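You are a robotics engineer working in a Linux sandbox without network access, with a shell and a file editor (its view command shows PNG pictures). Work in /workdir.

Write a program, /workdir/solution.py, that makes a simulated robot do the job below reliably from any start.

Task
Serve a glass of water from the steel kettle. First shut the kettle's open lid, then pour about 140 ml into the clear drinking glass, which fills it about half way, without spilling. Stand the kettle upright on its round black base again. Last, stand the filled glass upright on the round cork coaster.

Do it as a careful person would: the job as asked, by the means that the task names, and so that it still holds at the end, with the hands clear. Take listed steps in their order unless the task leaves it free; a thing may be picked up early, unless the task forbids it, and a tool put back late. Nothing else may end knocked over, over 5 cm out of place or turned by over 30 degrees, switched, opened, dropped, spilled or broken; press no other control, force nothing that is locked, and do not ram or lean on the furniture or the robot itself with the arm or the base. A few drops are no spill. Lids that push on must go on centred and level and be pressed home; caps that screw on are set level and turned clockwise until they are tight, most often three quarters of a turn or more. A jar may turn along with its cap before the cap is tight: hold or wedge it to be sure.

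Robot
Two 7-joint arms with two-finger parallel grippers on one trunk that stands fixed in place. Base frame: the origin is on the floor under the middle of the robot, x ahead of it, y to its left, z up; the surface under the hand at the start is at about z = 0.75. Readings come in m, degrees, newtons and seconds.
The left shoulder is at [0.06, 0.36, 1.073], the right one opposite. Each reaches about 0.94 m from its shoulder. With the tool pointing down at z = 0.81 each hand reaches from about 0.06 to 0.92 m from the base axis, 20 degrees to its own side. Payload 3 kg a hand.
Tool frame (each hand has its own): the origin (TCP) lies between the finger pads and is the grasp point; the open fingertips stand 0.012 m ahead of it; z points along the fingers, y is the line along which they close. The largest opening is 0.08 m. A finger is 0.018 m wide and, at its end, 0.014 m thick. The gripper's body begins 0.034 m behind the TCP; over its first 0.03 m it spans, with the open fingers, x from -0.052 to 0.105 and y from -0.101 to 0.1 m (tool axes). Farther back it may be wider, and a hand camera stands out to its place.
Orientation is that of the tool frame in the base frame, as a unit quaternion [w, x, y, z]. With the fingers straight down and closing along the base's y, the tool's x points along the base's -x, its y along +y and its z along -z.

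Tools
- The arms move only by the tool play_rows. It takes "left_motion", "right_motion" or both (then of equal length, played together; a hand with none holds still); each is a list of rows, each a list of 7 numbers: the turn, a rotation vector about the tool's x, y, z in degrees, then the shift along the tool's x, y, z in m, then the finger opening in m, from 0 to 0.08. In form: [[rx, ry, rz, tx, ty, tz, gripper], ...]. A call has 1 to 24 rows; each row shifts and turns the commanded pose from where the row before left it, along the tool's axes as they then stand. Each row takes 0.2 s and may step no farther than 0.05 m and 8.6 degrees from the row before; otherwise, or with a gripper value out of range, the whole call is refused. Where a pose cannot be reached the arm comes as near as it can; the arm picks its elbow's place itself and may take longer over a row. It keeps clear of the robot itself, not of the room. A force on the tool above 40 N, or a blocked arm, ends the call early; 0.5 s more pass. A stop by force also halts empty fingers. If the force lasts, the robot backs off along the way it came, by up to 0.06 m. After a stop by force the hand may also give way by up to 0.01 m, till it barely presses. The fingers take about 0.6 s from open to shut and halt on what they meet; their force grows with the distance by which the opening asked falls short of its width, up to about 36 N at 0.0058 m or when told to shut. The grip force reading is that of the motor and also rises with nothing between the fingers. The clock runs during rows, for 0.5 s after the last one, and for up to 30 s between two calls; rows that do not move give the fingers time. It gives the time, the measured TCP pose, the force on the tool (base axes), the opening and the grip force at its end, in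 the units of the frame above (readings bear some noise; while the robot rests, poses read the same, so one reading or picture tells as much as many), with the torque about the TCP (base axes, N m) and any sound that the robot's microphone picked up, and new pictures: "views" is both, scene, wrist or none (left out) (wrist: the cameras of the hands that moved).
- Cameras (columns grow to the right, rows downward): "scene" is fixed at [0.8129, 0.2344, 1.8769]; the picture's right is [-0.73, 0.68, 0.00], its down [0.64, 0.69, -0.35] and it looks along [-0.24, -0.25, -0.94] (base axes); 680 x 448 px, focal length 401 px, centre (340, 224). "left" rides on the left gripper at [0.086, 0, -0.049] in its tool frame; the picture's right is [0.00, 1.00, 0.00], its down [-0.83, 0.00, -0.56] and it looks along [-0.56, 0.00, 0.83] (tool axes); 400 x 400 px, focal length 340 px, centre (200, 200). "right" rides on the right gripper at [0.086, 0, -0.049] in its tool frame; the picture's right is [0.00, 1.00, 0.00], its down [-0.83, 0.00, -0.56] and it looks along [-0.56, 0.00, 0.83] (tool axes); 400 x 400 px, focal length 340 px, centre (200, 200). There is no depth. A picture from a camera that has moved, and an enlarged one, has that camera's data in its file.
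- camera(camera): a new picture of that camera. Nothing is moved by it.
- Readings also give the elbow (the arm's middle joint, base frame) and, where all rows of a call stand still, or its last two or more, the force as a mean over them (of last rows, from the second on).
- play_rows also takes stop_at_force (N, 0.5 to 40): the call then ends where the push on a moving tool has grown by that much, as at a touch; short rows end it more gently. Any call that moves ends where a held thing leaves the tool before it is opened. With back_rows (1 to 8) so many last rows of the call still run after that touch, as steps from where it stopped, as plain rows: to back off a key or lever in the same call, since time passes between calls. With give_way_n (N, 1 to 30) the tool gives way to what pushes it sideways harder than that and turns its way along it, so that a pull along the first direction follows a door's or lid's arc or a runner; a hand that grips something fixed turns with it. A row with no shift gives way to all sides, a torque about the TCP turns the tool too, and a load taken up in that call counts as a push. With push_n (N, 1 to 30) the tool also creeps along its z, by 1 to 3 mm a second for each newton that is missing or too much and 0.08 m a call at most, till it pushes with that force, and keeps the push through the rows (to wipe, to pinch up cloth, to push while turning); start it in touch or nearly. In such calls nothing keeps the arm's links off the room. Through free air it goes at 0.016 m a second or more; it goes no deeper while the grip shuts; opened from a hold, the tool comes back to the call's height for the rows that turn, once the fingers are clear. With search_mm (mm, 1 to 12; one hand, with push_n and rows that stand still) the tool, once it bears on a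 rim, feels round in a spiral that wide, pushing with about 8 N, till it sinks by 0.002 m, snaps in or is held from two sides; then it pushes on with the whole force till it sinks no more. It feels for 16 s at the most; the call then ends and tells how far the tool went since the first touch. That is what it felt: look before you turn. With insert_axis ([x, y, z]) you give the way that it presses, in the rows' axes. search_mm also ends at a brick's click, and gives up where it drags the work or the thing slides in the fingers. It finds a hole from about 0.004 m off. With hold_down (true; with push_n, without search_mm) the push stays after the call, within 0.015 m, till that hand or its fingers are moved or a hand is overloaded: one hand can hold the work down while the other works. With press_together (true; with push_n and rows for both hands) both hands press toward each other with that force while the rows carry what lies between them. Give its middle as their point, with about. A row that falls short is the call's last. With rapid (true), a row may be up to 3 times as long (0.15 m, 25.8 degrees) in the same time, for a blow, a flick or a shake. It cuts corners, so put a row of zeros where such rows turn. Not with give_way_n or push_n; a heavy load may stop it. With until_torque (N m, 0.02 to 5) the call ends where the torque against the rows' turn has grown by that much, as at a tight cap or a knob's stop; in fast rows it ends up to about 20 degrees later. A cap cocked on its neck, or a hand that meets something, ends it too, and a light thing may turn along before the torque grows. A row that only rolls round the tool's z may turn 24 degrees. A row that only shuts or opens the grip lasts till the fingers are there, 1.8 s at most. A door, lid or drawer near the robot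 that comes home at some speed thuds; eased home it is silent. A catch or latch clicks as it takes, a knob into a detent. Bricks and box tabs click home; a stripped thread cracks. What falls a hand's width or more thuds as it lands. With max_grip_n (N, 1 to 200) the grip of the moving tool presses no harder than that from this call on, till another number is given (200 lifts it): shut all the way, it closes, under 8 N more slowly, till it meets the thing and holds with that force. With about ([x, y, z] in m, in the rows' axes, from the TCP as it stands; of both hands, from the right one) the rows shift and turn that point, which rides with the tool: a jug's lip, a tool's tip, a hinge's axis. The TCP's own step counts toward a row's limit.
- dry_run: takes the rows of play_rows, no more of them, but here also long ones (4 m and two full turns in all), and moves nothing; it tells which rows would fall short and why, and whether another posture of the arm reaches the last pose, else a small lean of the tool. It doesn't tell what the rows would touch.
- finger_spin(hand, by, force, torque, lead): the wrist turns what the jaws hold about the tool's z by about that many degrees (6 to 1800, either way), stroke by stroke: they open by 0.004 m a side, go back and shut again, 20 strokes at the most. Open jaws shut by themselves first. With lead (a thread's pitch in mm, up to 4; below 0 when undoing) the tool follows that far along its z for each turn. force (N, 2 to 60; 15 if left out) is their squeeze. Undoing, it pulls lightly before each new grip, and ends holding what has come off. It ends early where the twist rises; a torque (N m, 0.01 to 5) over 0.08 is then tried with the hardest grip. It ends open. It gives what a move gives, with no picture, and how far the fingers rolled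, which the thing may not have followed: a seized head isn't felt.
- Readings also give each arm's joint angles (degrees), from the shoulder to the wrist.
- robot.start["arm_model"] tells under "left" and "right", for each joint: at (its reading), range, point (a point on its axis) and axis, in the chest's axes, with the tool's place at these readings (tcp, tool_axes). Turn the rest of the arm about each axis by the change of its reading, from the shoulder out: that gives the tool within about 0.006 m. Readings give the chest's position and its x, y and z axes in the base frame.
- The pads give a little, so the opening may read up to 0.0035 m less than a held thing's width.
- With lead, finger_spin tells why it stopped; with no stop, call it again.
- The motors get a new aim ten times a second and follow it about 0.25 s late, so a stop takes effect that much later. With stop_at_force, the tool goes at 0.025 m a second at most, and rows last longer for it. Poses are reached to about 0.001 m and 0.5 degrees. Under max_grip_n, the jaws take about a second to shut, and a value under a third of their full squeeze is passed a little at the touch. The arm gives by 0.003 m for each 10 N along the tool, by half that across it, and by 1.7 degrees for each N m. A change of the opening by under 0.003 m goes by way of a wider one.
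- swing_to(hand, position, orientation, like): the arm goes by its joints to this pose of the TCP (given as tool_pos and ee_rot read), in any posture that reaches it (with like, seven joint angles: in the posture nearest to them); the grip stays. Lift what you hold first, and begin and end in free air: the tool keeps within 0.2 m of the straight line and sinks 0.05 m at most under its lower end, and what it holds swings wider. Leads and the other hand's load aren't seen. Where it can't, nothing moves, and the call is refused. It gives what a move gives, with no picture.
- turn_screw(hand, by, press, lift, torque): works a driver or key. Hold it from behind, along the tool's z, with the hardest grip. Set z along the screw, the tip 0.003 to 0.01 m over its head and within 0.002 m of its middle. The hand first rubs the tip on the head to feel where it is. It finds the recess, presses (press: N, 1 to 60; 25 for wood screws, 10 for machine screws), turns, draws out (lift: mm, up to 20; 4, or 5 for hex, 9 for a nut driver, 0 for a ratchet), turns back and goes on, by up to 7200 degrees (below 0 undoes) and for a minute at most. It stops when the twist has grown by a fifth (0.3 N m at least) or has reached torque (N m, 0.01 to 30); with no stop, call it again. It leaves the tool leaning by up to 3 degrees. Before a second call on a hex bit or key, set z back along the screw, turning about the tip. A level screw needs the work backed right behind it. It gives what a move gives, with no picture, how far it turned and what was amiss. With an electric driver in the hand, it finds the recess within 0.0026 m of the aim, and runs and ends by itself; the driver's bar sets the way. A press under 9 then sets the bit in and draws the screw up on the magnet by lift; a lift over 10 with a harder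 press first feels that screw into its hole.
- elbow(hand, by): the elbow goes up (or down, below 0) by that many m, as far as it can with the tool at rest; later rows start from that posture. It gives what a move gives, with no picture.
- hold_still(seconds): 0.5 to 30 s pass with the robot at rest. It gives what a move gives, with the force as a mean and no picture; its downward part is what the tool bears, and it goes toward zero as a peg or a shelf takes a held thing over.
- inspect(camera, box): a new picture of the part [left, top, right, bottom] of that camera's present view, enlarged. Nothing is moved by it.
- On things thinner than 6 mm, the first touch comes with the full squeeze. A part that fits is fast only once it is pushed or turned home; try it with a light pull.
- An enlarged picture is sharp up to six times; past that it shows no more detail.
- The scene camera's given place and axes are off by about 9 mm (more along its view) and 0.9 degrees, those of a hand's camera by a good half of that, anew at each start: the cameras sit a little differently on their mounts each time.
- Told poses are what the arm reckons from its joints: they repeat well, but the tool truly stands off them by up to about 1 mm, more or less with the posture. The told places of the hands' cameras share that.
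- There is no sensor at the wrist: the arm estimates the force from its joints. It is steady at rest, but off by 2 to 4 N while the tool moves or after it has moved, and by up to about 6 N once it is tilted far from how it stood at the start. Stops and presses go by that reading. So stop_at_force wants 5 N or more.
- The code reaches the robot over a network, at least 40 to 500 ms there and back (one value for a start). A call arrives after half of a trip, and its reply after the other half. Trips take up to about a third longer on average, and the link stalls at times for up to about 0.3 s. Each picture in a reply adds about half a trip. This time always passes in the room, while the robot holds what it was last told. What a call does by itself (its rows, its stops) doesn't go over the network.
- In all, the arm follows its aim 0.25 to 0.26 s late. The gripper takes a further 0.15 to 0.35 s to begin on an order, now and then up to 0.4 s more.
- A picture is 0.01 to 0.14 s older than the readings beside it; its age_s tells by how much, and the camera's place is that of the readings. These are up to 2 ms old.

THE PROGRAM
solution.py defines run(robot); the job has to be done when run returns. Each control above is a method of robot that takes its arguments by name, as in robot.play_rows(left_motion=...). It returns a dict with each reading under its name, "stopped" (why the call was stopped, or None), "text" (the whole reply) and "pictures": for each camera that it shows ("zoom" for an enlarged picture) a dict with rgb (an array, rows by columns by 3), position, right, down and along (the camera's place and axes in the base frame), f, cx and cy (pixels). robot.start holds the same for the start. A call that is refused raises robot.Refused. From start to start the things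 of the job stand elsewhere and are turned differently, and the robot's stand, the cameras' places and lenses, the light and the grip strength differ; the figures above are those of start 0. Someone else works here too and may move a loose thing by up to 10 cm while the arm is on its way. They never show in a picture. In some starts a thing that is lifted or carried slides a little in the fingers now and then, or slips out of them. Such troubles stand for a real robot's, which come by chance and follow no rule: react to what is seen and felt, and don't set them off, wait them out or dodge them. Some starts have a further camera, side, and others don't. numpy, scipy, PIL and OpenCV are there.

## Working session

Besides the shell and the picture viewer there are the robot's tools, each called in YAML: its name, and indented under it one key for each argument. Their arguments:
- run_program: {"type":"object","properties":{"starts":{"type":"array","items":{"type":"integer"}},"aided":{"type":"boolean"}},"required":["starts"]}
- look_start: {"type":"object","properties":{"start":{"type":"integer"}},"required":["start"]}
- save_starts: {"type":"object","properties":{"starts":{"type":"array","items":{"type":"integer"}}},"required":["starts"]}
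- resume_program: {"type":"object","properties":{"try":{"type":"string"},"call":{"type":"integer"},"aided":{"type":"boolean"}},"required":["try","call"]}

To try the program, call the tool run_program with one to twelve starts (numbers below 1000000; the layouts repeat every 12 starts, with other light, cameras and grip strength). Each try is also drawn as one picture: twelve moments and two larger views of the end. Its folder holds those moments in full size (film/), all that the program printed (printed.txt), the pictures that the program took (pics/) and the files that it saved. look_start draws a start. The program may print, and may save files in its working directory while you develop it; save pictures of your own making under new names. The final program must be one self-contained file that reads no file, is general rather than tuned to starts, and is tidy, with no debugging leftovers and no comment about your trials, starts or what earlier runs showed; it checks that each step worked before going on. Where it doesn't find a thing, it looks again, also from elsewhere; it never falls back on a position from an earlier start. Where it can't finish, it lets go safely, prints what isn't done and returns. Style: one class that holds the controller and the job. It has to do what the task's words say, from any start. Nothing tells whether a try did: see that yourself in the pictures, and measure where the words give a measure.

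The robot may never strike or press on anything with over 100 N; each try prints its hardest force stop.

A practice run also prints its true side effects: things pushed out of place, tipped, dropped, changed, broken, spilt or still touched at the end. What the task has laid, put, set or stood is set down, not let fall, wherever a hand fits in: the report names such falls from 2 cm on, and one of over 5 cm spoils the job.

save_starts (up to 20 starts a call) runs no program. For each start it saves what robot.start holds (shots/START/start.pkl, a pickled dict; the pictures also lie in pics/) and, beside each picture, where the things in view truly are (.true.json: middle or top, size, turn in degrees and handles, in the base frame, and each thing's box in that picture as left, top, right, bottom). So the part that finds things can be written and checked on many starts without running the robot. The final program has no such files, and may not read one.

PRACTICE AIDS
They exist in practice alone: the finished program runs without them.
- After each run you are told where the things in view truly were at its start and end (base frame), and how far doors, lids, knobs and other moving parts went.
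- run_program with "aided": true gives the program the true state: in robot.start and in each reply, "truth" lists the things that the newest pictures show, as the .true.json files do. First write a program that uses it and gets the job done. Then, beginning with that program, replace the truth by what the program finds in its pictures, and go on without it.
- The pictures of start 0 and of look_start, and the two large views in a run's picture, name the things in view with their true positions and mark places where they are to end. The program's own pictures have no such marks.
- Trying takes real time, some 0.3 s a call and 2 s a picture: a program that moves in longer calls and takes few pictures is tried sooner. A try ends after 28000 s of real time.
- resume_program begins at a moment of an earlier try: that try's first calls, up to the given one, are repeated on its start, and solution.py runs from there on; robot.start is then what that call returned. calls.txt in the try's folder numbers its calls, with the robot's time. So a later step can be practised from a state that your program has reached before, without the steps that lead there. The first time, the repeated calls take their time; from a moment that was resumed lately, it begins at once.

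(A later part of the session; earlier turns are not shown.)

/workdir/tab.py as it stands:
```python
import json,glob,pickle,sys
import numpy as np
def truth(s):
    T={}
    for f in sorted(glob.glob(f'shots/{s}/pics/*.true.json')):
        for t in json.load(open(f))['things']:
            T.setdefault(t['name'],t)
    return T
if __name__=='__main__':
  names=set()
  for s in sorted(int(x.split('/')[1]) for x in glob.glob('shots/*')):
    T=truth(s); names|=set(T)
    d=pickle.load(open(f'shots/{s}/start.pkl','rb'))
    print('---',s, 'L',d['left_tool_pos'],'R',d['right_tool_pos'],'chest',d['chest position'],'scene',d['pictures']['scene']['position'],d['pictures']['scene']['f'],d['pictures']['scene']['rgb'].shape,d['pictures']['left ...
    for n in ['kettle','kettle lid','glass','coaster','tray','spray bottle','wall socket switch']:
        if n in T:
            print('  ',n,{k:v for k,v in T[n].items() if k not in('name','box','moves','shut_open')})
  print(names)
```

```bash
cd /workdir; cat > mont.py <<'E'
import pickle,numpy as np,cv2,sys
def load(s): return pickle.load(open(f'shots/{s}/start.pkl','rb'))
def montage(ims,cols,size=None):
    if size: ims=[cv2.resize(i,size,interpolation=cv2.INTER_AREA) for i in ims]
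    h,w=ims[0].shape[:2]
    rows=(len(ims)+cols-1)//cols
    M=np.zeros((rows*h,cols*w,3),np.uint8)
    for k,i in enumerate(ims): M[k//cols*h:(k//cols+1)*h,k%cols*w:(k%cols+1)*w]=i
    return M
if __name__=='__main__':
    cv2.imwrite('m_scene_a.png',montage([load(s)['pictures']['scene']['rgb'] for s in range(6)],2)[...,::-1])
    cv2.imwrite('m_scene_b.png',montage([load(s)['pictures']['scene']['rgb'] for s in range(6,12)],2)[...,::-1])
    cv2.imwrite('m_left.png',montage([load(s)['pictures']['left']['rgb'] for s in range(12)],4)[...,::-1])
E
python3 mont.py; python3 -c "
from tab import *
for s in range(20):
    T=truth(s)
    for n in ['hair dryer','hair dryer lead','kettle base','hair dryer plug','coiled cord']:
        if n in T and s<12: print(s,T[n])
"
```

```text
0 {'name': 'coiled cord', 'centre': [0.773, 0.541, 1.014], 'corners': [[0.789, 0.562, 1.083], [0.764, 0.564, 1.012], [0.763, 0.517, 1.028], [0.78, 0.515, 0.986]], 'top_z': 1.108, 'box': [382, 240, 400, 282]}
1 {'name': 'coiled cord', 'centre': [0.823, 0.491, 1.014], 'corners': [[0.839, 0.512, 1.083], [0.814, 0.514, 1.012], [0.813, 0.467, 1.028], [0.83, 0.465, 0.986]], 'top_z': 1.108, 'box': [375, 396, 389, 400]}
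2 {'name': 'hair dryer', 'centre': [0.81, 0.524, 1.168], 'size': [0.075, 0.147, 0.216], 'yaw': -89.0, 'tilt': 0, 'foot_top_z': [1.06, 1.276], 'handles': [[0.819, 0.523, 1.15]], 'box': [294, 376, 309, 400]}
2 {'name': 'hair dryer lead', 'centre': [0.773, 0.592, 1.217], 'corners': [[0.91, 0.584, 1.211], [0.91, 0.584, 1.211], [0.7, 0.595, 1.176], [0.7, 0.595, 1.157]], 'top_z': 1.282}
2 {'name': 'hair dryer plug', 'centre': [0.906, 0.586, 1.182], 'size': [0.037, 0.041, 0.025], 'yaw': -3.0, 'tilt': 86, 'foot_top_z': [1.158, 1.205]}
2 {'name': 'coiled cord', 'centre': [0.773, 0.541, 1.014], 'corners': [[0.789, 0.562, 1.083], [0.764, 0.564, 1.012], [0.763, 0.517, 1.028], [0.78, 0.515, 0.986]], 'top_z': 1.108, 'box': [271, 289, 336, 400]}
3 {'name': 'hair dryer', 'centre': [0.76, 0.474, 1.168], 'size': [0.075, 0.147, 0.216], 'yaw': -89.0, 'tilt': 0, 'foot_top_z': [1.06, 1.276], 'handles': [[0.769, 0.473, 1.15]], 'box': [322, 388, 335, 400]}
3 {'name': 'hair dryer lead', 'centre': [0.723, 0.542, 1.217], 'corners': [[0.861, 0.534, 1.211], [0.861, 0.534, 1.211], [0.65, 0.545, 1.176], [0.65, 0.544, 1.157]], 'top_z': 1.282}
3 {'name': 'kettle base', 'centre': [0.784, 0.035, 0.762], 'size': [0.166, 0.166, 0.024], 'yaw': -93.0, 'tilt': 0, 'foot_top_z': [0.75, 0.774], 'box': [0, 187, 64, 253]}
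3 {'name': 'coiled cord', 'centre': [0.723, 0.491, 1.014], 'corners': [[0.739, 0.512, 1.083], [0.714, 0.514, 1.012], [0.713, 0.467, 1.028], [0.73, 0.465, 0.986]], 'top_z': 1.108, 'box': [291, 288, 354, 392]}
4 {'name': 'coiled cord', 'centre': [0.773, 0.491, 1.014], 'corners': [[0.789, 0.512, 1.083], [0.764, 0.514, 1.012], [0.763, 0.467, 1.028], [0.78, 0.465, 0.986]], 'top_z': 1.108, 'box': [377, 297, 400, 334]}
6 {'name': 'hair dryer', 'centre': [0.86, 0.474, 1.168], 'size': [0.075, 0.147, 0.216], 'yaw': -89.0, 'tilt': 0, 'foot_top_z': [1.06, 1.276], 'handles': [[0.869, 0.473, 1.15]]}
6 {'name': 'coiled cord', 'centre': [0.823, 0.491, 1.014], 'corners': [[0.839, 0.512, 1.083], [0.814, 0.514, 1.012], [0.813, 0.467, 1.028], [0.83, 0.465, 0.986]], 'top_z': 1.108, 'box': [286, 315, 324, 400]}
7 {'name': 'hair dryer', 'centre': [0.81, 0.474, 1.168], 'size': [0.075, 0.147, 0.216], 'yaw': -89.0, 'tilt': 0, 'foot_top_z': [1.06, 1.276], 'handles': [[0.819, 0.473, 1.15]]}
7 {'name': 'coiled cord', 'centre': [0.773, 0.491, 1.014], 'corners': [[0.789, 0.512, 1.083], [0.764, 0.514, 1.012], [0.763, 0.467, 1.028], [0.78, 0.465, 0.986]], 'top_z': 1.108, 'box': [373, 249, 400, 303]}
8 {'name': 'hair dryer', 'centre': [0.81, 0.474, 1.168], 'size': [0.075, 0.147, 0.216], 'yaw': -89.0, 'tilt': 0, 'foot_top_z': [1.06, 1.276], 'handles': [[0.819, 0.473, 1.15]]}
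8 {'name': 'hair dryer lead', 'centre': [0.773, 0.542, 1.217], 'corners': [[0.911, 0.534, 1.211], [0.911, 0.534, 1.211], [0.7, 0.545, 1.176], [0.7, 0.544, 1.157]], 'top_z': 1.282}
8 {'name': 'coiled cord', 'centre': [0.773, 0.491, 1.014], 'corners': [[0.789, 0.512, 1.083], [0.764, 0.514, 1.012], [0.763, 0.467, 1.028], [0.78, 0.465, 0.986]], 'top_z': 1.108, 'box': [342, 320, 374, 400]}
9 {'name': 'coiled cord', 'centre': [0.773, 0.491, 1.014], 'corners': [[0.789, 0.512, 1.083], [0.764, 0.514, 1.012], [0.763, 0.467, 1.028], [0.78, 0.465, 0.986]], 'top_z': 1.108, 'box': [329, 273, 389, 320]}
10 {'name': 'hair dryer', 'centre': [0.81, 0.474, 1.168], 'size': [0.075, 0.147, 0.216], 'yaw': -89.0, 'tilt': 0, 'foot_top_z': [1.06, 1.276], 'handles': [[0.819, 0.473, 1.15]], 'box': [284, 370, 302, 400]}
10 {'name': 'coiled cord', 'centre': [0.773, 0.491, 1.014], 'corners': [[0.789, 0.512, 1.083], [0.764, 0.514, 1.012], [0.763, 0.467, 1.028], [0.78, 0.465, 0.986]], 'top_z': 1.108, 'box': [259, 270, 340, 400]}
11 {'name': 'hair dryer', 'centre': [0.81, 0.474, 1.168], 'size': [0.075, 0.147, 0.216], 'yaw': -89.0, 'tilt': 0, 'foot_top_z': [1.06, 1.276], 'handles': [[0.819, 0.473, 1.15]]}
11 {'name': 'hair dryer lead', 'centre': [0.773, 0.542, 1.217], 'corners': [[0.911, 0.534, 1.211], [0.911, 0.534, 1.211], [0.7, 0.545, 1.176], [0.7, 0.544, 1.157]], 'top_z': 1.282}
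11 {'name': 'coiled cord', 'centre': [0.773, 0.491, 1.014], 'corners': [[0.789, 0.512, 1.083], [0.764, 0.514, 1.012], [0.763, 0.467, 1.028], [0.78, 0.465, 0.986]], 'top_z': 1.108, 'box': [300, 331, 350, 400]}
```

View /workdir/m_scene_a.png

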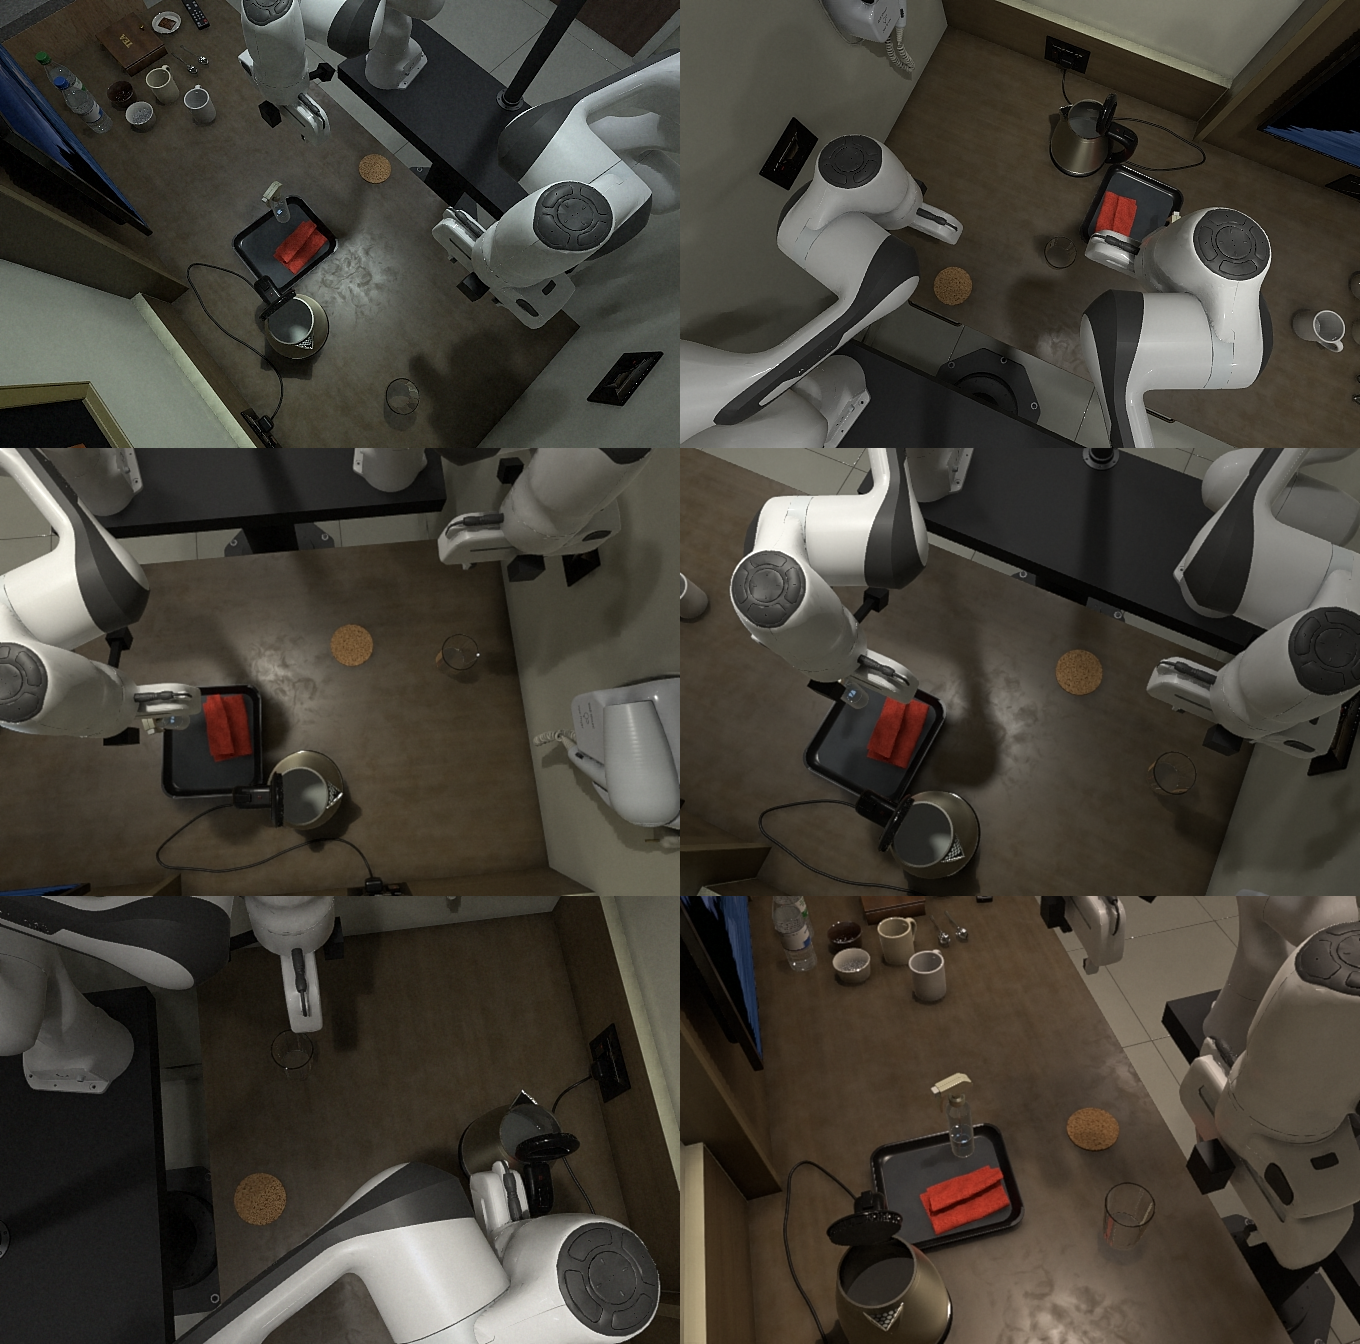

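View /workdir/m_left.png

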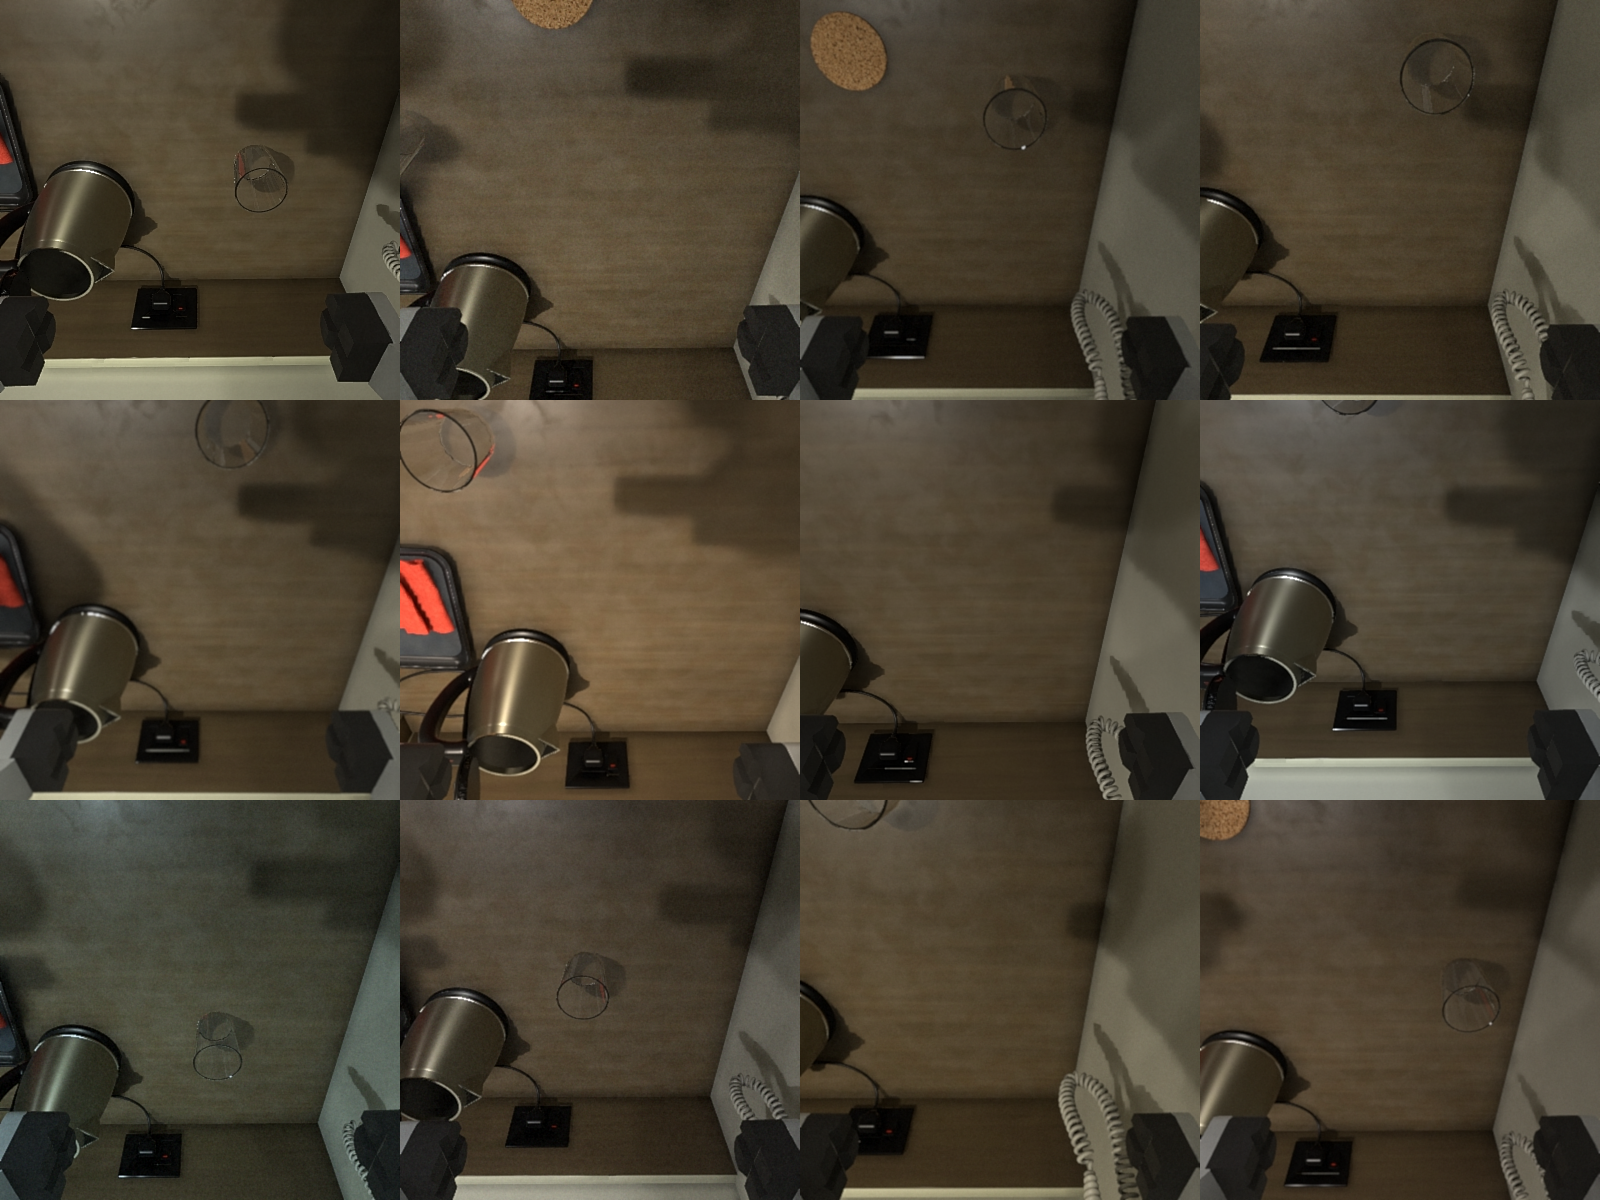

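```bash
cd /workdir; mkdir -p dev; cat > dev/lib.py <<'E'
import numpy as np, cv2, pickle, time
from scipy.spatial.transform import Rotation as Rot
np.set_printoptions(precision=4, suppress=True, linewidth=200)
def qR(q): return Rot.from_quat([q[1],q[2],q[3],q[0]]).as_matrix()
def Rq(R):
    q=Rot.from_matrix(R).as_quat(); return [float(q[3]),float(q[0]),float(q[1]),float(q[2])]
def unit(v): v=np.asarray(v,float); return v/np.linalg.norm(v)
def rot(ax,deg): return Rot.from_rotvec(unit(ax)*np.radians(deg)).as_matrix()
DOWN=np.array([[-1,0,0],[0,1,0],[0,0,-1.]])
def tool(yaw=0,pitch=0,roll=0):
    "pitch: fingers from straight down toward heading yaw; roll about tool z"
    return rot([0,0,1],yaw)@rot([0,1,0],-pitch)@DOWN@rot([0,0,1],roll)
CAMP=np.array([0.086,0,-0.049]); CAMA=unit([-0.5628,0,0.8265])
def look_pose(campos,target):
    d=unit(np.asarray(target,float)-campos)
    yaw=np.degrees(np.arctan2(d[1],d[0])); p=np.degrees(np.arccos(-d[2]))-34.25
    R=tool(yaw,p)
    return np.asarray(campos)-R@CAMP,R
class B:
    def __init__(s,robot):
        s.r=robot; s.last=robot.start; s.grip={h:robot.start[h+'_grip_width'] for h in('left','right')}
        for h in s.grip: s.grip[h]=min(0.08,round(s.grip[h],3))
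        s.n=0; s.log=[]
    def pose(s,h): return np.array(s.last[h+'_tool_pos']),qR(s.last[h+'_ee_rot'])
    def note(s,o,tag=''):
        s.last=o
        s.log.append({k:v for k,v in o.items() if k not in('pictures',)}|{'tag':tag})
        return o
    def rows(s,p0,R0,way,g,step=0.04,ang=7):
        rows=[]
        for p1,R1 in way:
            p1=np.asarray(p1,float)
            rv=Rot.from_matrix(R0.T@R1).as_rotvec()
            n=int(max(1,np.ceil(np.linalg.norm(p1-p0)/step),np.ceil(np.degrees(np.linalg.norm(rv))/ang)))
            R=R0.copy()
            for i in range(n):
                rows.append([*np.degrees(rv/n),*(R.T@(p1-p0)/n),g]); R=R@Rot.from_rotvec(rv/n).as_matrix()
            p0,R0=p1,R1
        return [[float(x) for x in r] for r in rows]
    def go(s,h,p,R=None,g=None,step=0.04,ang=7,**kw):
        p0,R0=s.pose(h)
        if R is None: R=R0
        if g is not None: s.grip[h]=g
        rows=s.rows(p0,R0,[(p,R)],s.grip[h],step,ang)
        for i in range(0,len(rows),24):
            o=s.note(s.r.play_rows(**{h+'_motion':rows[i:i+24]},**kw))
            if o['stopped']: print('STOPPED',o['stopped']); break
        p1,R1=s.pose(h)
        print(f"t={o['t']:.1f}",h,'go',np.asarray(p),'err',(p1-p)*1000,'ang %.2f'%np.degrees(Rot.from_matrix(R.T@R1).magnitude()),'F',o[h+'_force'],'T',o[h+'_ft_torque'],'w',o[h+'_grip_width'],'q',o[h+'_joint angles'])
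        return o
    def setgrip(s,h,g,**kw):
        s.grip[h]=g
        o=s.note(s.r.play_rows(**{h+'_motion':[[0,0,0,0,0,0,g]]*3},**kw))
        print(h,'grip',o[h+'_grip_width'],o[h+'_grip_force'],'F',o[h+'_force'],'T',o[h+'_ft_torque'],o['stopped'])
        return o
    def save(s,name,pic):
        pickle.dump(pic,open(name+'.pkl','wb')); cv2.imwrite('my_'+name+'.png',pic['rgb'][...,::-1])
    def snap(s,cam,name):
        o=s.r.camera(camera=cam); pic=o['pictures'][cam]; s.save(name,pic); return pic
    def zoom(s,cam,box,name):
        o=s.r.inspect(camera=cam,box=[int(b) for b in box]); pic=o['pictures']['zoom']; s.save(name,pic); return pic
    def truth(s,o=None):
        t=(o or s.r.start)['truth']
        return t
def project(pic,P):
    d=np.asarray(P,float)-pic['position']; z=d@pic['along']
    return np.stack([pic['cx']+pic['f']*(d@pic['right'])/z,pic['cy']+pic['f']*(d@pic['down'])/z],-1)
def ray(pic,uv):
    uv=np.asarray(uv,float)
    return pic['along']+((uv[...,0:1]-pic['cx'])*pic['right']+(uv[...,1:2]-pic['cy'])*pic['down'])/pic['f']
def onplane(pic,uv,n,c):
    d=ray(pic,uv); n=np.asarray(n,float); t=(c-pic['position']@n)/(d@n)
    return pic['position']+d*t[...,None]
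def boxof(pic,P,m):
    uv=project(pic,P); r=m*pic['f']/((np.asarray(P)-pic['position'])@pic['along'])
    h,w=pic['rgb'].shape[:2]
    return [max(0,uv[0]-r),max(0,uv[1]-r),min(w,uv[0]+r),min(h,uv[1]+r)]
E
cat > dev/e1.py <<'E'
def run(robot):
    b=B(robot)
    print(robot.start.get('truth'))
    K=np.array([0.832,0.04,0.88]); G=np.array([0.755,0.38,0.8])
    # right camera: kettle from the side
    p,R=look_pose(np.array([0.48,0.02,0.90]),K)
    b.go('left',[0.45,0.40,1.2])
    b.go('right',[0.5,-0.02,1.15],R)
    o=b.go('right',p,R)
    print(o['text'])
    pic=b.snap('right','k_side'); z=b.zoom('right',boxof(pic,K,0.16),'k_side_z'); print({k:(v if k!='rgb' else v.shape) for k,v in z.items()})
    b.zoom('right',boxof(pic,[0.83,-0.02,0.9],0.08),'k_side_z2')
    b.go('right',[0.5,-0.02,1.15],R)
    p,R=look_pose(np.array([0.80,-0.25,1.05]),[0.83,0.0,0.9])
    b.go('right',p+[0,0,0.08],R)
    b.go('right',p,R)
    pic=b.snap('right','k_back'); b.zoom('right',boxof(pic,[0.83,0.0,0.9],0.13),'k_back_z')
    R=tool(20,0)
    b.go('right',[0.75,-0.1,1.2],R)
    pic=b.snap('right','k_top'); b.zoom('right',boxof(pic,K,0.14),'k_top_z')
    b.go('right',[0.55,-0.2,1.2],tool())
    p,R=look_pose(np.array([0.5,0.36,0.85]),G)
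    b.go('left',p+[0,0,0.1],R)
    b.go('left',p,R)
    pic=b.snap('left','g_side'); b.zoom('left',boxof(pic,G,0.07),'g_side_z')
E
cat dev/lib.py dev/e1.py > solution.py
```

```text
(no output)
```

run_program:
  starts: [0]
  aided: true

```text
start 0: the program ran to its end; ended at 26 s after 19 calls; force stops 0; side effects: none; picture: runs/003_start0/film.png
truly, at the start (base frame, m): kettle lid middle [0.832, 0.051, 0.996], turned to 79.9 degrees (shut 0.0, open 80.0); kettle middle [0.832, 0.058, 0.858], turned -93.0 degrees; glass middle [0.755, 0.38, 0.8], turned 98.0 degrees; coaster top [0.35, -0.117, 0.756], turned 128.0 degrees; wall socket switch middle [0.419, 0.591, 1.076], turned to 0.0 degrees (shut 0.0, open 14.0); kettle switch middle [0.828, -0.016, 0.947], turned to 0.0 degrees (shut 0.0, open 14.0); spray bottle middle [0.665, -0.186, 0.853], turned -165.0 degrees; coiled cord middle [0.773, 0.541, 1.014]; red cloth middle [0.682, -0.081, 0.761], its own corners [[0.625, -0.136, 0.756], [0.609, -0.124, 0.757], [0.744, -0.121, 0.759], [0.758, -0.114, 0.756]], 43% lying open; tray middle [0.71, -0.117, 0.759], turned -93.0 degrees
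truly, at the end (base frame, m): kettle lid middle [0.832, 0.051, 0.996], turned to 79.9 degrees (shut 0.0, open 80.0); kettle middle [0.832, 0.058, 0.858], turned -93.0 degrees; glass middle [0.755, 0.38, 0.8], turned 98.0 degrees; coaster top [0.35, -0.117, 0.756], turned 128.0 degrees; coiled cord middle [0.773, 0.541, 1.014]; wall socket switch middle [0.419, 0.591, 1.076], turned to 0.0 degrees (shut 0.0, open 14.0); kettle base middle [0.834, 0.085, 0.762], turned -93.0 degrees; spray bottle middle [0.665, -0.186, 0.853], turned -165.0 degrees; kettle switch middle [0.828, -0.016, 0.947], turned to 0.0 degrees (shut 0.0, open 14.0)
truly, parts that move: kettle lid turns from 0 (shut) to 80 (open) degrees: 79.9 at the start, 79.9 to 79.9 on the way, 79.9 at the end; wall socket switch turns from 0 (shut) to 14 (open) degrees: 0 at the start, 0 to 0 on the way, 0 at the end; kettle switch turns from 0 (shut) to 14 (open) degrees: 0 at the start, 0 to 0 on the way, 0 at the end
0.5] ang 0.16 F [0.4, -2.7, 1.5] T [-0.03, 0.19, 0.24] w 0.0799 q [3.1, -18.9, 34.5, 137.2, -53.5, 22.9, 81.0]
t=6.0 right go [0.5711 0.0252 0.9384] err [-0.5787  0.9251  0.2957] ang 0.09 F [0.4, -1.0, 1.4] T [-0.16, 0.08, 0.07] w 0.0799 q [-16.4, 34.4, 61.6, 122.9, -113.2, 51.4, 118.3]
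t: 6.0
left_tool_pos: [0.4496, 0.3997, 1.2002]
left_ee_rot: [0.001, 0.0, 1.0, 0.0]
left_force: [0.1, -0.1, 0.3]
left_ft_torque: [0.1, -0.08, 0.17]
left_grip_width: 0.0799
left_grip_force: 0.0
left_joint angles: [-1.4, -30.4, -3.4, 129.6, -1.8, 80.7, -4.1]
left_elbow: [-0.029, 0.363, 1.3869]
right_tool_pos: [0.5705, 0.0261, 0.9387]
right_ee_rot: [0.442, -0.025, 0.897, 0.012]
right_force: [0.4, -1.0, 1.4]
right_ft_torque: [-0.16, 0.08, 0.07]
right_grip_width: 0.0799
right_grip_force: 0.1
right_joint angles: [-16.4, 34.4, 61.6, 122.9, -113.2, 51.4, 118.3]
right_elbow: [0.283, -0.35, 1.312]
right joints allow a turn about the tool's z of: [0.0, -330.0]
chest position: [-0.0002, 0.0, 1.0732]
chest axes: [[1.0, -0.0001, 0.0002], [0.0001, 1.0, 0.0], [-0.0002, 0.0, 1.0]]
{'position': array([0.4789, 0.0206, 0.9002]), 'right': array([-0.0558,  0.9984, -0.0011]), 'down': array([0.0584, 0.0043, 0.9983]), 'along': array([ 0.9968,  0.0556, -0.0586]), 'f': 442.5, 'cx': 200.7, 'cy': 200.7, 'age_s': 0.1, 'rgb': (400, 400, 3)}
t=9.2 right go [ 0.5  -0.02  1.15] err [-0.1 -1.  -1. ] ang 0.29 F [0.9, -1.1, 0.7] T [-0.11, -0.02, 0.15] w 0.0799 q [-9.0, -23.1, 45.3, 139.0, -43.9, 18.0, 74.7]
t=12.5 right go [ 0.8118 -0.1521  1.1219] err [-0.2532  0.0566  0.9213] ang 0.23 F [0.1, -0.1, 0.6] T [-0.03, 0.02, 0.02] w 0.0799 q [6.8, 42.2, 5.6, 52.9, 20.4, 77.8, -75.5]
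t=13.8 right go [ 0.8118 -0.1521  1.0419] err [ 0.1468 -0.1434  1.0213] ang 0.27 F [0.1, 0.3, 2.7] T [-0.14, 0.02, 0.1] w 0.0799 q [6.4, 41.9, 6.3, 64.8, 21.4, 66.9, -79.7]
t=17.4 right go [ 0.75 -0.1   1.2 ] err [  5.3  -4.8 -15.1] ang 6.35 F [0.3, 0.0, 0.1] T [0.03, 0.05, 0.1] w 0.0799 q [21.8, 51.9, -8.2, 22.1, 8.2, 104.2, -6.9]
t=20.8 right go [ 0.55 -0.2   1.2 ] err [-0.4 -0.2 -0.2] ang 0.28 F [0.2, -0.1, 0.0] T [0.02, 0.04, 0.07] w 0.0799 q [28.7, -8.5, -9.8, 109.1, -1.6, 79.5, 19.5]
t=23.8 left go [0.5953 0.3675 0.9756] err [-0.1071  0.2249 -0.3451] ang 0.29 F [-2.2, 0.5, 3.5] T [-0.18, -0.09, -0.04] w 0.0799 q [-47.8, 7.5, 56.1, 151.0, 34.3, -23.6, -27.6]
t=25.3 left go [0.5953 0.3675 0.8756] err [ 0.5929 -0.1751 39.8549] ang 0.44 F [-1.4, -1.1, 2.1] T [0.03, -0.04, 0.03] w 0.0799 q [-10.5, 15.9, 14.2, 151.5, 14.8, -33.0, -9.8]
```

```bash
cd /workdir; ls runs/003_start0 runs/003_start0/*/; head -c 1500 runs/003_start0/printed.txt; cat runs/003_start0/calls.txt | cut -c1-200; cat > mm.py <<'E'
import sys,cv2,numpy as np
from mont import montage
# usage: mm.py out cols scale flip files...
out,cols,sc,flip=sys.argv[1],int(sys.argv[2]),float(sys.argv[3]),int(sys.argv[4])
ims=[cv2.imread(f) for f in sys.argv[5:]]
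h=max(i.shape[0] for i in ims); w=max(i.shape[1] for i in ims)
res=[]
for i in ims:
    if flip: i=i[::-1,::-1]
    i=(255*(i/255.)**0.7).astype(np.uint8)
    M=np.zeros((h,w,3),np.uint8); M[:i.shape[0],:i.shape[1]]=i
    res.append(cv2.resize(M,None,fx=sc,fy=sc,interpolation=cv2.INTER_CUBIC if sc>1 else cv2.INTER_AREA))
cv2.imwrite(out,montage(res,cols))
E
cd runs/003_start0; python3 ../../mm.py /workdir/v.png 3 1.3 1 my_k_side_z.png my_k_side_z2.png my_k_back_z.png my_k_top_z.png my_g_side.png my_g_side_z.png
```

```text
runs/003_start0:
calls.txt
film
film.png
g_side.pkl
g_side_z.pkl
k_back.pkl
k_back_z.pkl
k_side.pkl
k_side_z.pkl
k_side_z2.pkl
k_top.pkl
k_top_z.pkl
my_g_side.png
my_g_side_z.png
my_k_back.png
my_k_back_z.png
my_k_side.png
my_k_side_z.png
my_k_side_z2.png
my_k_top.png
my_k_top_z.png
pics
printed.txt
solution.py

runs/003_start0/film/:
00_0s.png
01_0s.png
02_6s.png
03_6s.png
04_13s.png
05_13s.png
06_18s.png
07_18s.png
08_24s.png
09_24s.png
10_26s.png
11_26s.png

runs/003_start0/pics/:
000_left.json
000_left.png
000_right.json
000_right.png
000_scene.json
000_scene.png
005_right.json
005_right.png
006_zoom.json
006_zoom.png
007_zoom.json
007_zoom.png
012_right.json
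012_right.png
013_zoom.json
013_zoom.png
015_right.json
015_right.png
017_zoom.json
017_zoom.png
022_left.json
022_left.png
023_zoom.json
023_zoom.png
[{'name': 'kettle lid', 'centre': [0.832, 0.051, 0.996], 'handles': [[0.831, 0.044, 0.998]], 'moves': 'turns', 'axis': [1.0, -0.05, 0.0], 'pivot': [0.831, 0.036, 0.949], 'now': 79.9, 'shut_open': [0.0, 80.0]}, {'name': 'kettle', 'centre': [0.832, 0.058, 0.858], 'size': [0.211, 0.156, 0.185], 'yaw': -93.0, 'tilt': 0, 'foot_top_z': [0.765, 0.95], 'handles': [[0.827, -0.036, 0.877]]}, {'name': 'glass', 'centre': [0.755, 0.38, 0.8], 'size': [0.08, 0.078, 0.1], 'yaw': 98.0, 'tilt': 0, 'foot_top_z': [0.75, 0.85]}, {'name': 'coaster', 'top': [0.35, -0.117, 0.756], 'size': [0.08, 0.08], 'yaw': 128.0}, {'name': 'wall socket switch', 'centre': [0.419, 0.591, 1.076], 'handles': [[0.419, 0.584, 1.063]], 'moves': 'turns', 'axis': [1.0, 0.0, 0.0], 'pivot': [0.419, 0.591, 1.076], 'now': 0.0, 'shut_open': [0.0, 14.0]}, {'name': 'kettle switch', 'centre': [0.828, -0.016, 0.947], 'handles': [[0.828, -0.027, 0.951]], 'moves': 'turns', 'axis': [1.0, -0.05, 0.0], 'pivot': [0.829, -0.003, 0.953], 'now': 0.0, 'shut_open': [0.0, 14.0]}, {'name': 'spray bottle', 'centre': [0.665, -0.186, 0.853], 'size': [0.067, 0.043, 0.199], 'yaw': -165.0, 'tilt': 0, 'foot_top_z': [0.754, 0.953]}, {'name': 'coiled cord', 'centre': [0.773, 0.541, 1.014], 'corners': [[0.789, 0.562, 1.083], [0.764, 0.564, 1.012], [0.763, 0.517, 1.028], [0.78, 0.515, 0.986]], 'top_z': 1.108}, {'name': 'red cloth', 'centre': [0.682, -0.081, 0.761], 'corners': [[0.758, -0.114, 0.756], [0.748, -0.029, 0.759], [0.614, -0.044, 0.766], [0.6091 1.6 s play_rows
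2 4.0 s play_rows
3 6.0 s play_rows
4 6.2 s camera
5 6.6 s inspect
6 6.9 s inspect
7 9.2 s play_rows
8 12.5 s play_rows
9 13.8 s play_rows
10 14.1 s camera
11 14.4 s inspect
12 17.4 s play_rows
13 17.6 s camera
14 17.9 s inspect
15 20.8 s play_rows
16 23.8 s play_rows
17 25.3 s play_rows
18 25.5 s camera
19 25.8 s inspect
```

View /workdir/v.png

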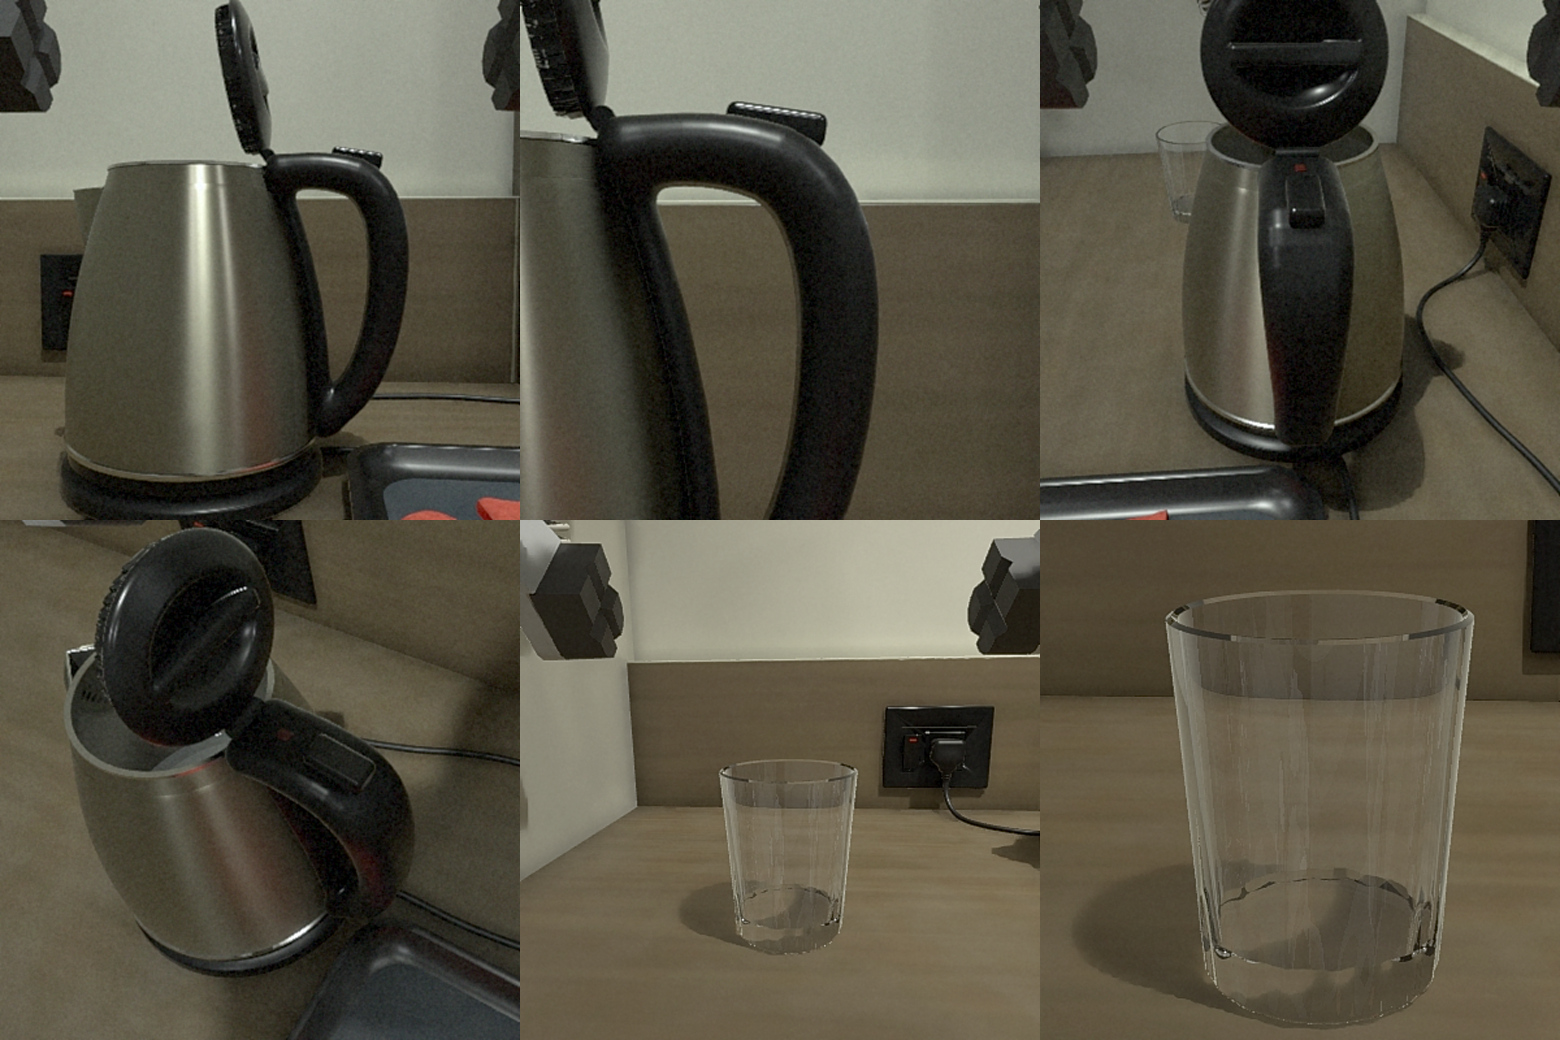

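```bash
cd /workdir; cat > rect.py <<'E'
import sys; sys.path.insert(0,'/workdir/dev')
from lib import *
def rectify(pic,O,ex,ey,xr,yr,ppm=4000,grid=0.01,gamma=0.6):
    xs=np.arange(xr[0],xr[1],1/ppm); ys=np.arange(yr[1],yr[0],-1/ppm)
    X,Y=np.meshgrid(xs,ys); P=np.asarray(O)+X[...,None]*np.asarray(ex)+Y[...,None]*np.asarray(ey)
    uv=project(pic,P).astype(np.float32)-0.5
    im=cv2.remap(pic['rgb'],uv[...,0],uv[...,1],cv2.INTER_CUBIC)
    im=(255*(im/255.)**gamma).astype(np.uint8)[...,::-1].copy()
    if grid:
      ov=im.copy()
      for g in np.arange(np.ceil(xr[0]/grid),xr[1]/grid):
        c=int((g*grid-xr[0])*ppm); cv2.line(ov,(c,0),(c,im.shape[0]),(0,255,255) if g%5==0 else (255,255,0),1)
        if g%2==0: cv2.putText(im,'%d'%round(g*grid*1000),(c+1,12),0,0.4,(0,0,255),1); cv2.putText(ov,'%d'%round(g*grid*1000),(c+1,12),0,0.4,(0,0,255),1)
      for g in np.arange(np.ceil(yr[0]/grid),yr[1]/grid):
        c=int((yr[1]-g*grid)*ppm); cv2.line(ov,(0,c),(im.shape[1],c),(0,255,255) if g%5==0 else (255,255,0),1)
        if g%2==0: cv2.putText(im,'%d'%round(g*grid*1000),(1,c-1),0,0.4,(0,0,255),1); cv2.putText(ov,'%d'%round(g*grid*1000),(1,c-1),0,0.4,(0,0,255),1)
      im=cv2.addWeighted(im,0.75,ov,0.25,0)
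    return im
def L(p): return pickle.load(open(p,'rb'))
E
python3 - <<'E'
from rect import *
pic=L('runs/003_start0/k_side_z.pkl')
a=np.radians(87); f=np.array([np.cos(a),np.sin(a),0])
im=rectify(pic,[0.834,0.085,0.75],f,[0,0,1],(-0.16,0.11),(-0.01,0.31),3500)
pic=L('runs/003_start0/g_side_z.pkl')
im2=rectify(pic,[0.755,0.38,0.75],[0,1,0],[0,0,1],(-0.05,0.05),(-0.02,0.12),5000)
M=np.zeros((im.shape[0],im.shape[1]+im2.shape[1],3),np.uint8); M[:,:im.shape[1]]=im; M[:im2.shape[0],im.shape[1]:]=im2
cv2.imwrite('v.png',M)
E
```

```text
(no output)
```

View /workdir/v.png

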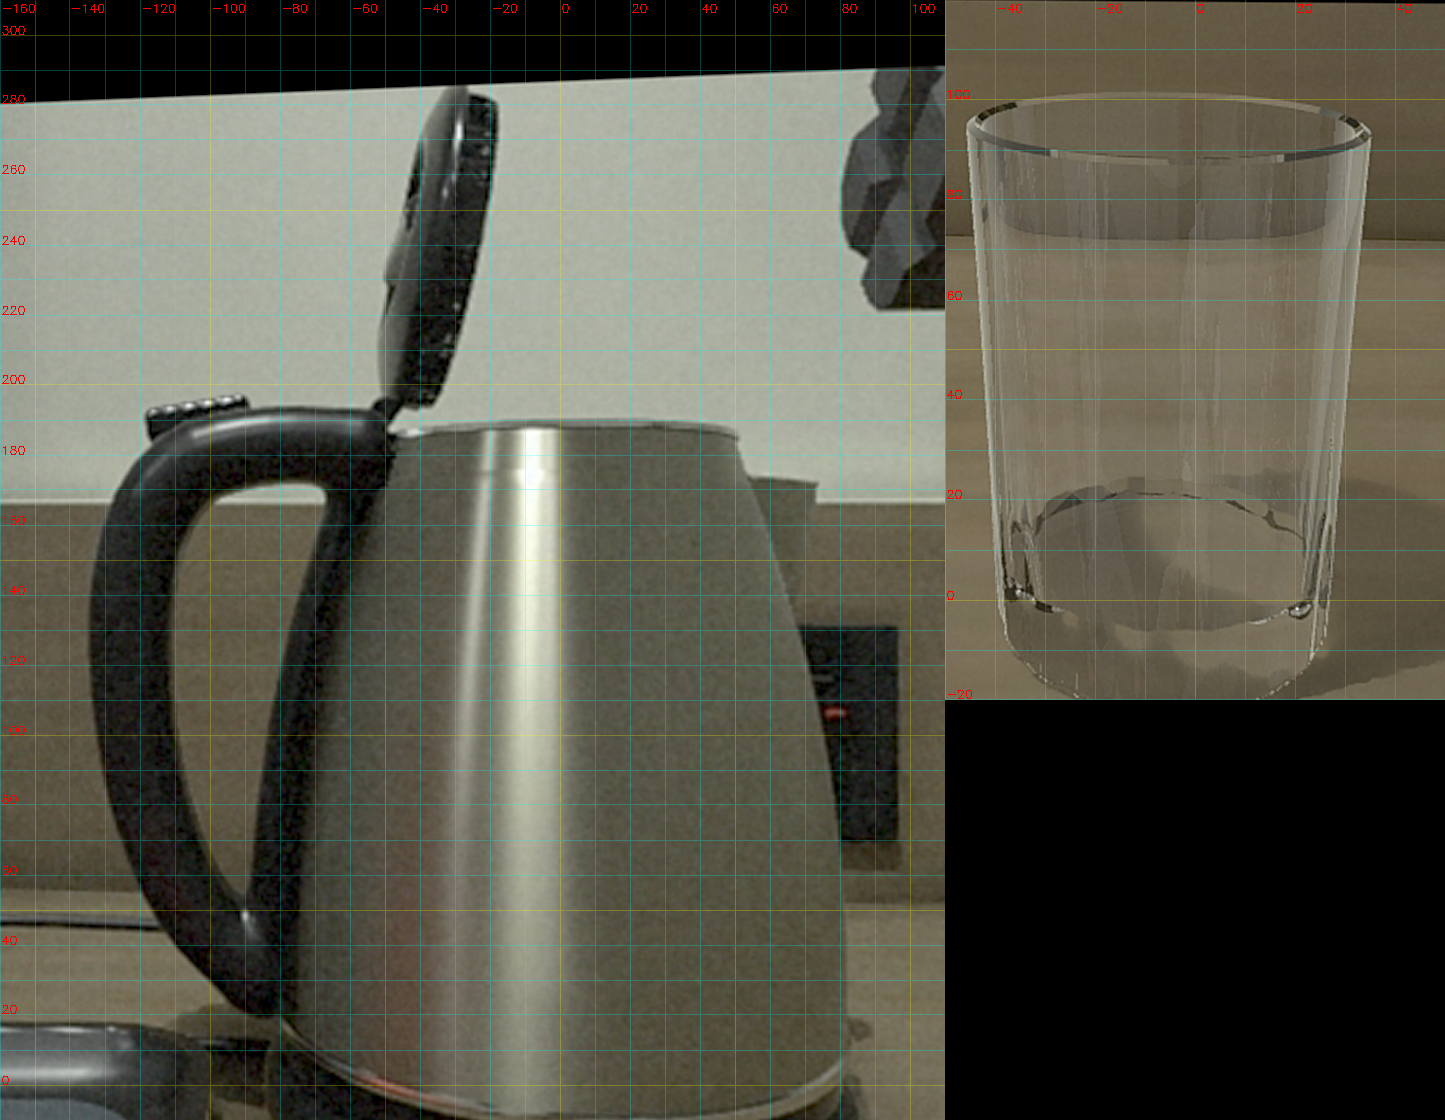

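```bash
cd /workdir; cat > dev/kin.py <<'E'
class Arm:
    def __init__(s,start,h):
        m=start['arm_model'][h]
        C=np.array(start['chest axes']).T; c=np.array(start['chest position'])
        s.at=np.array(m['at']); s.lim=np.array(m['range'])
        s.pt=np.array(m['point'])@C.T+c; s.ax=np.array(m['axis'])@C.T
        s.ax/=np.linalg.norm(s.ax,axis=1)[:,None]
        s.tcp=C@np.array(m['tcp'])+c; s.R=qR(start[h+'_ee_rot'])
    def fk(s,q):
        R=np.eye(3); t=np.zeros(3); P=[];A=[]
        Rs=Rot.from_rotvec(s.ax*np.radians(np.asarray(q)-s.at)[:,None]).as_matrix()
        for i in range(7):
            P.append(R@s.pt[i]+t); A.append(R@s.ax[i])
            t=t+R@(s.pt[i]-Rs[i]@s.pt[i]); R=R@Rs[i]
        return R@s.tcp+t,R@s.R,np.array(P),np.array(A)
    def ik(s,p,R,q0,margin=3,n=100):
        q=np.array(q0,float)
        for it in range(n):
            p1,R1,P,A=s.fk(q)
            e=np.r_[p-p1,0.3*Rot.from_matrix(R@R1.T).as_rotvec()]
            if np.linalg.norm(e)<2e-4: break
            J=np.r_[np.cross(A,p1-P).T,0.3*A.T]
            for k in range(2):
                dq=np.degrees(J.T@np.linalg.solve(J@J.T+4e-4*np.eye(6),e))
                bad=((q>=s.lim[:,1]-margin)&(dq>0))|((q<=s.lim[:,0]+margin)&(dq<0))
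                if not bad.any(): break
                J=J*(~bad)
            q=np.clip(q+dq*min(1,15/max(1e-9,np.abs(dq).max())),s.lim[:,0]+margin,s.lim[:,1]-margin)
        return q,np.linalg.norm(e)
E
cat > dev/e2.py <<'E'
def get(robot,name,o=None):
    for t in (o or robot.start)['truth']:
        if t['name']==name: return t
def run(robot):
    b=B(robot)
    # look at the right hand from the left camera
    T=np.array([0.55,-0.1,1.05])
    b.go('right',T,tool(0,0))
    p,R=look_pose(np.array([0.50,0.25,1.08]),T+[-0.02,0,0.05])
    b.go('left',p,R)
    pic=b.snap('left','h1'); b.zoom('left',boxof(pic,T+[-0.02,0,0.06],0.13),'h1z')
    b.go('right',T,tool(90,0))
    pic=b.snap('left','h2'); b.zoom('left',boxof(pic,T+[0,0,0.06],0.13),'h2z')
    b.zoom('left',boxof(pic,T+[0.04,0,0.02],0.04),'h2zz')
E
cat dev/lib.py dev/kin.py dev/e2.py > solution.py
```

```text
(no output)
```

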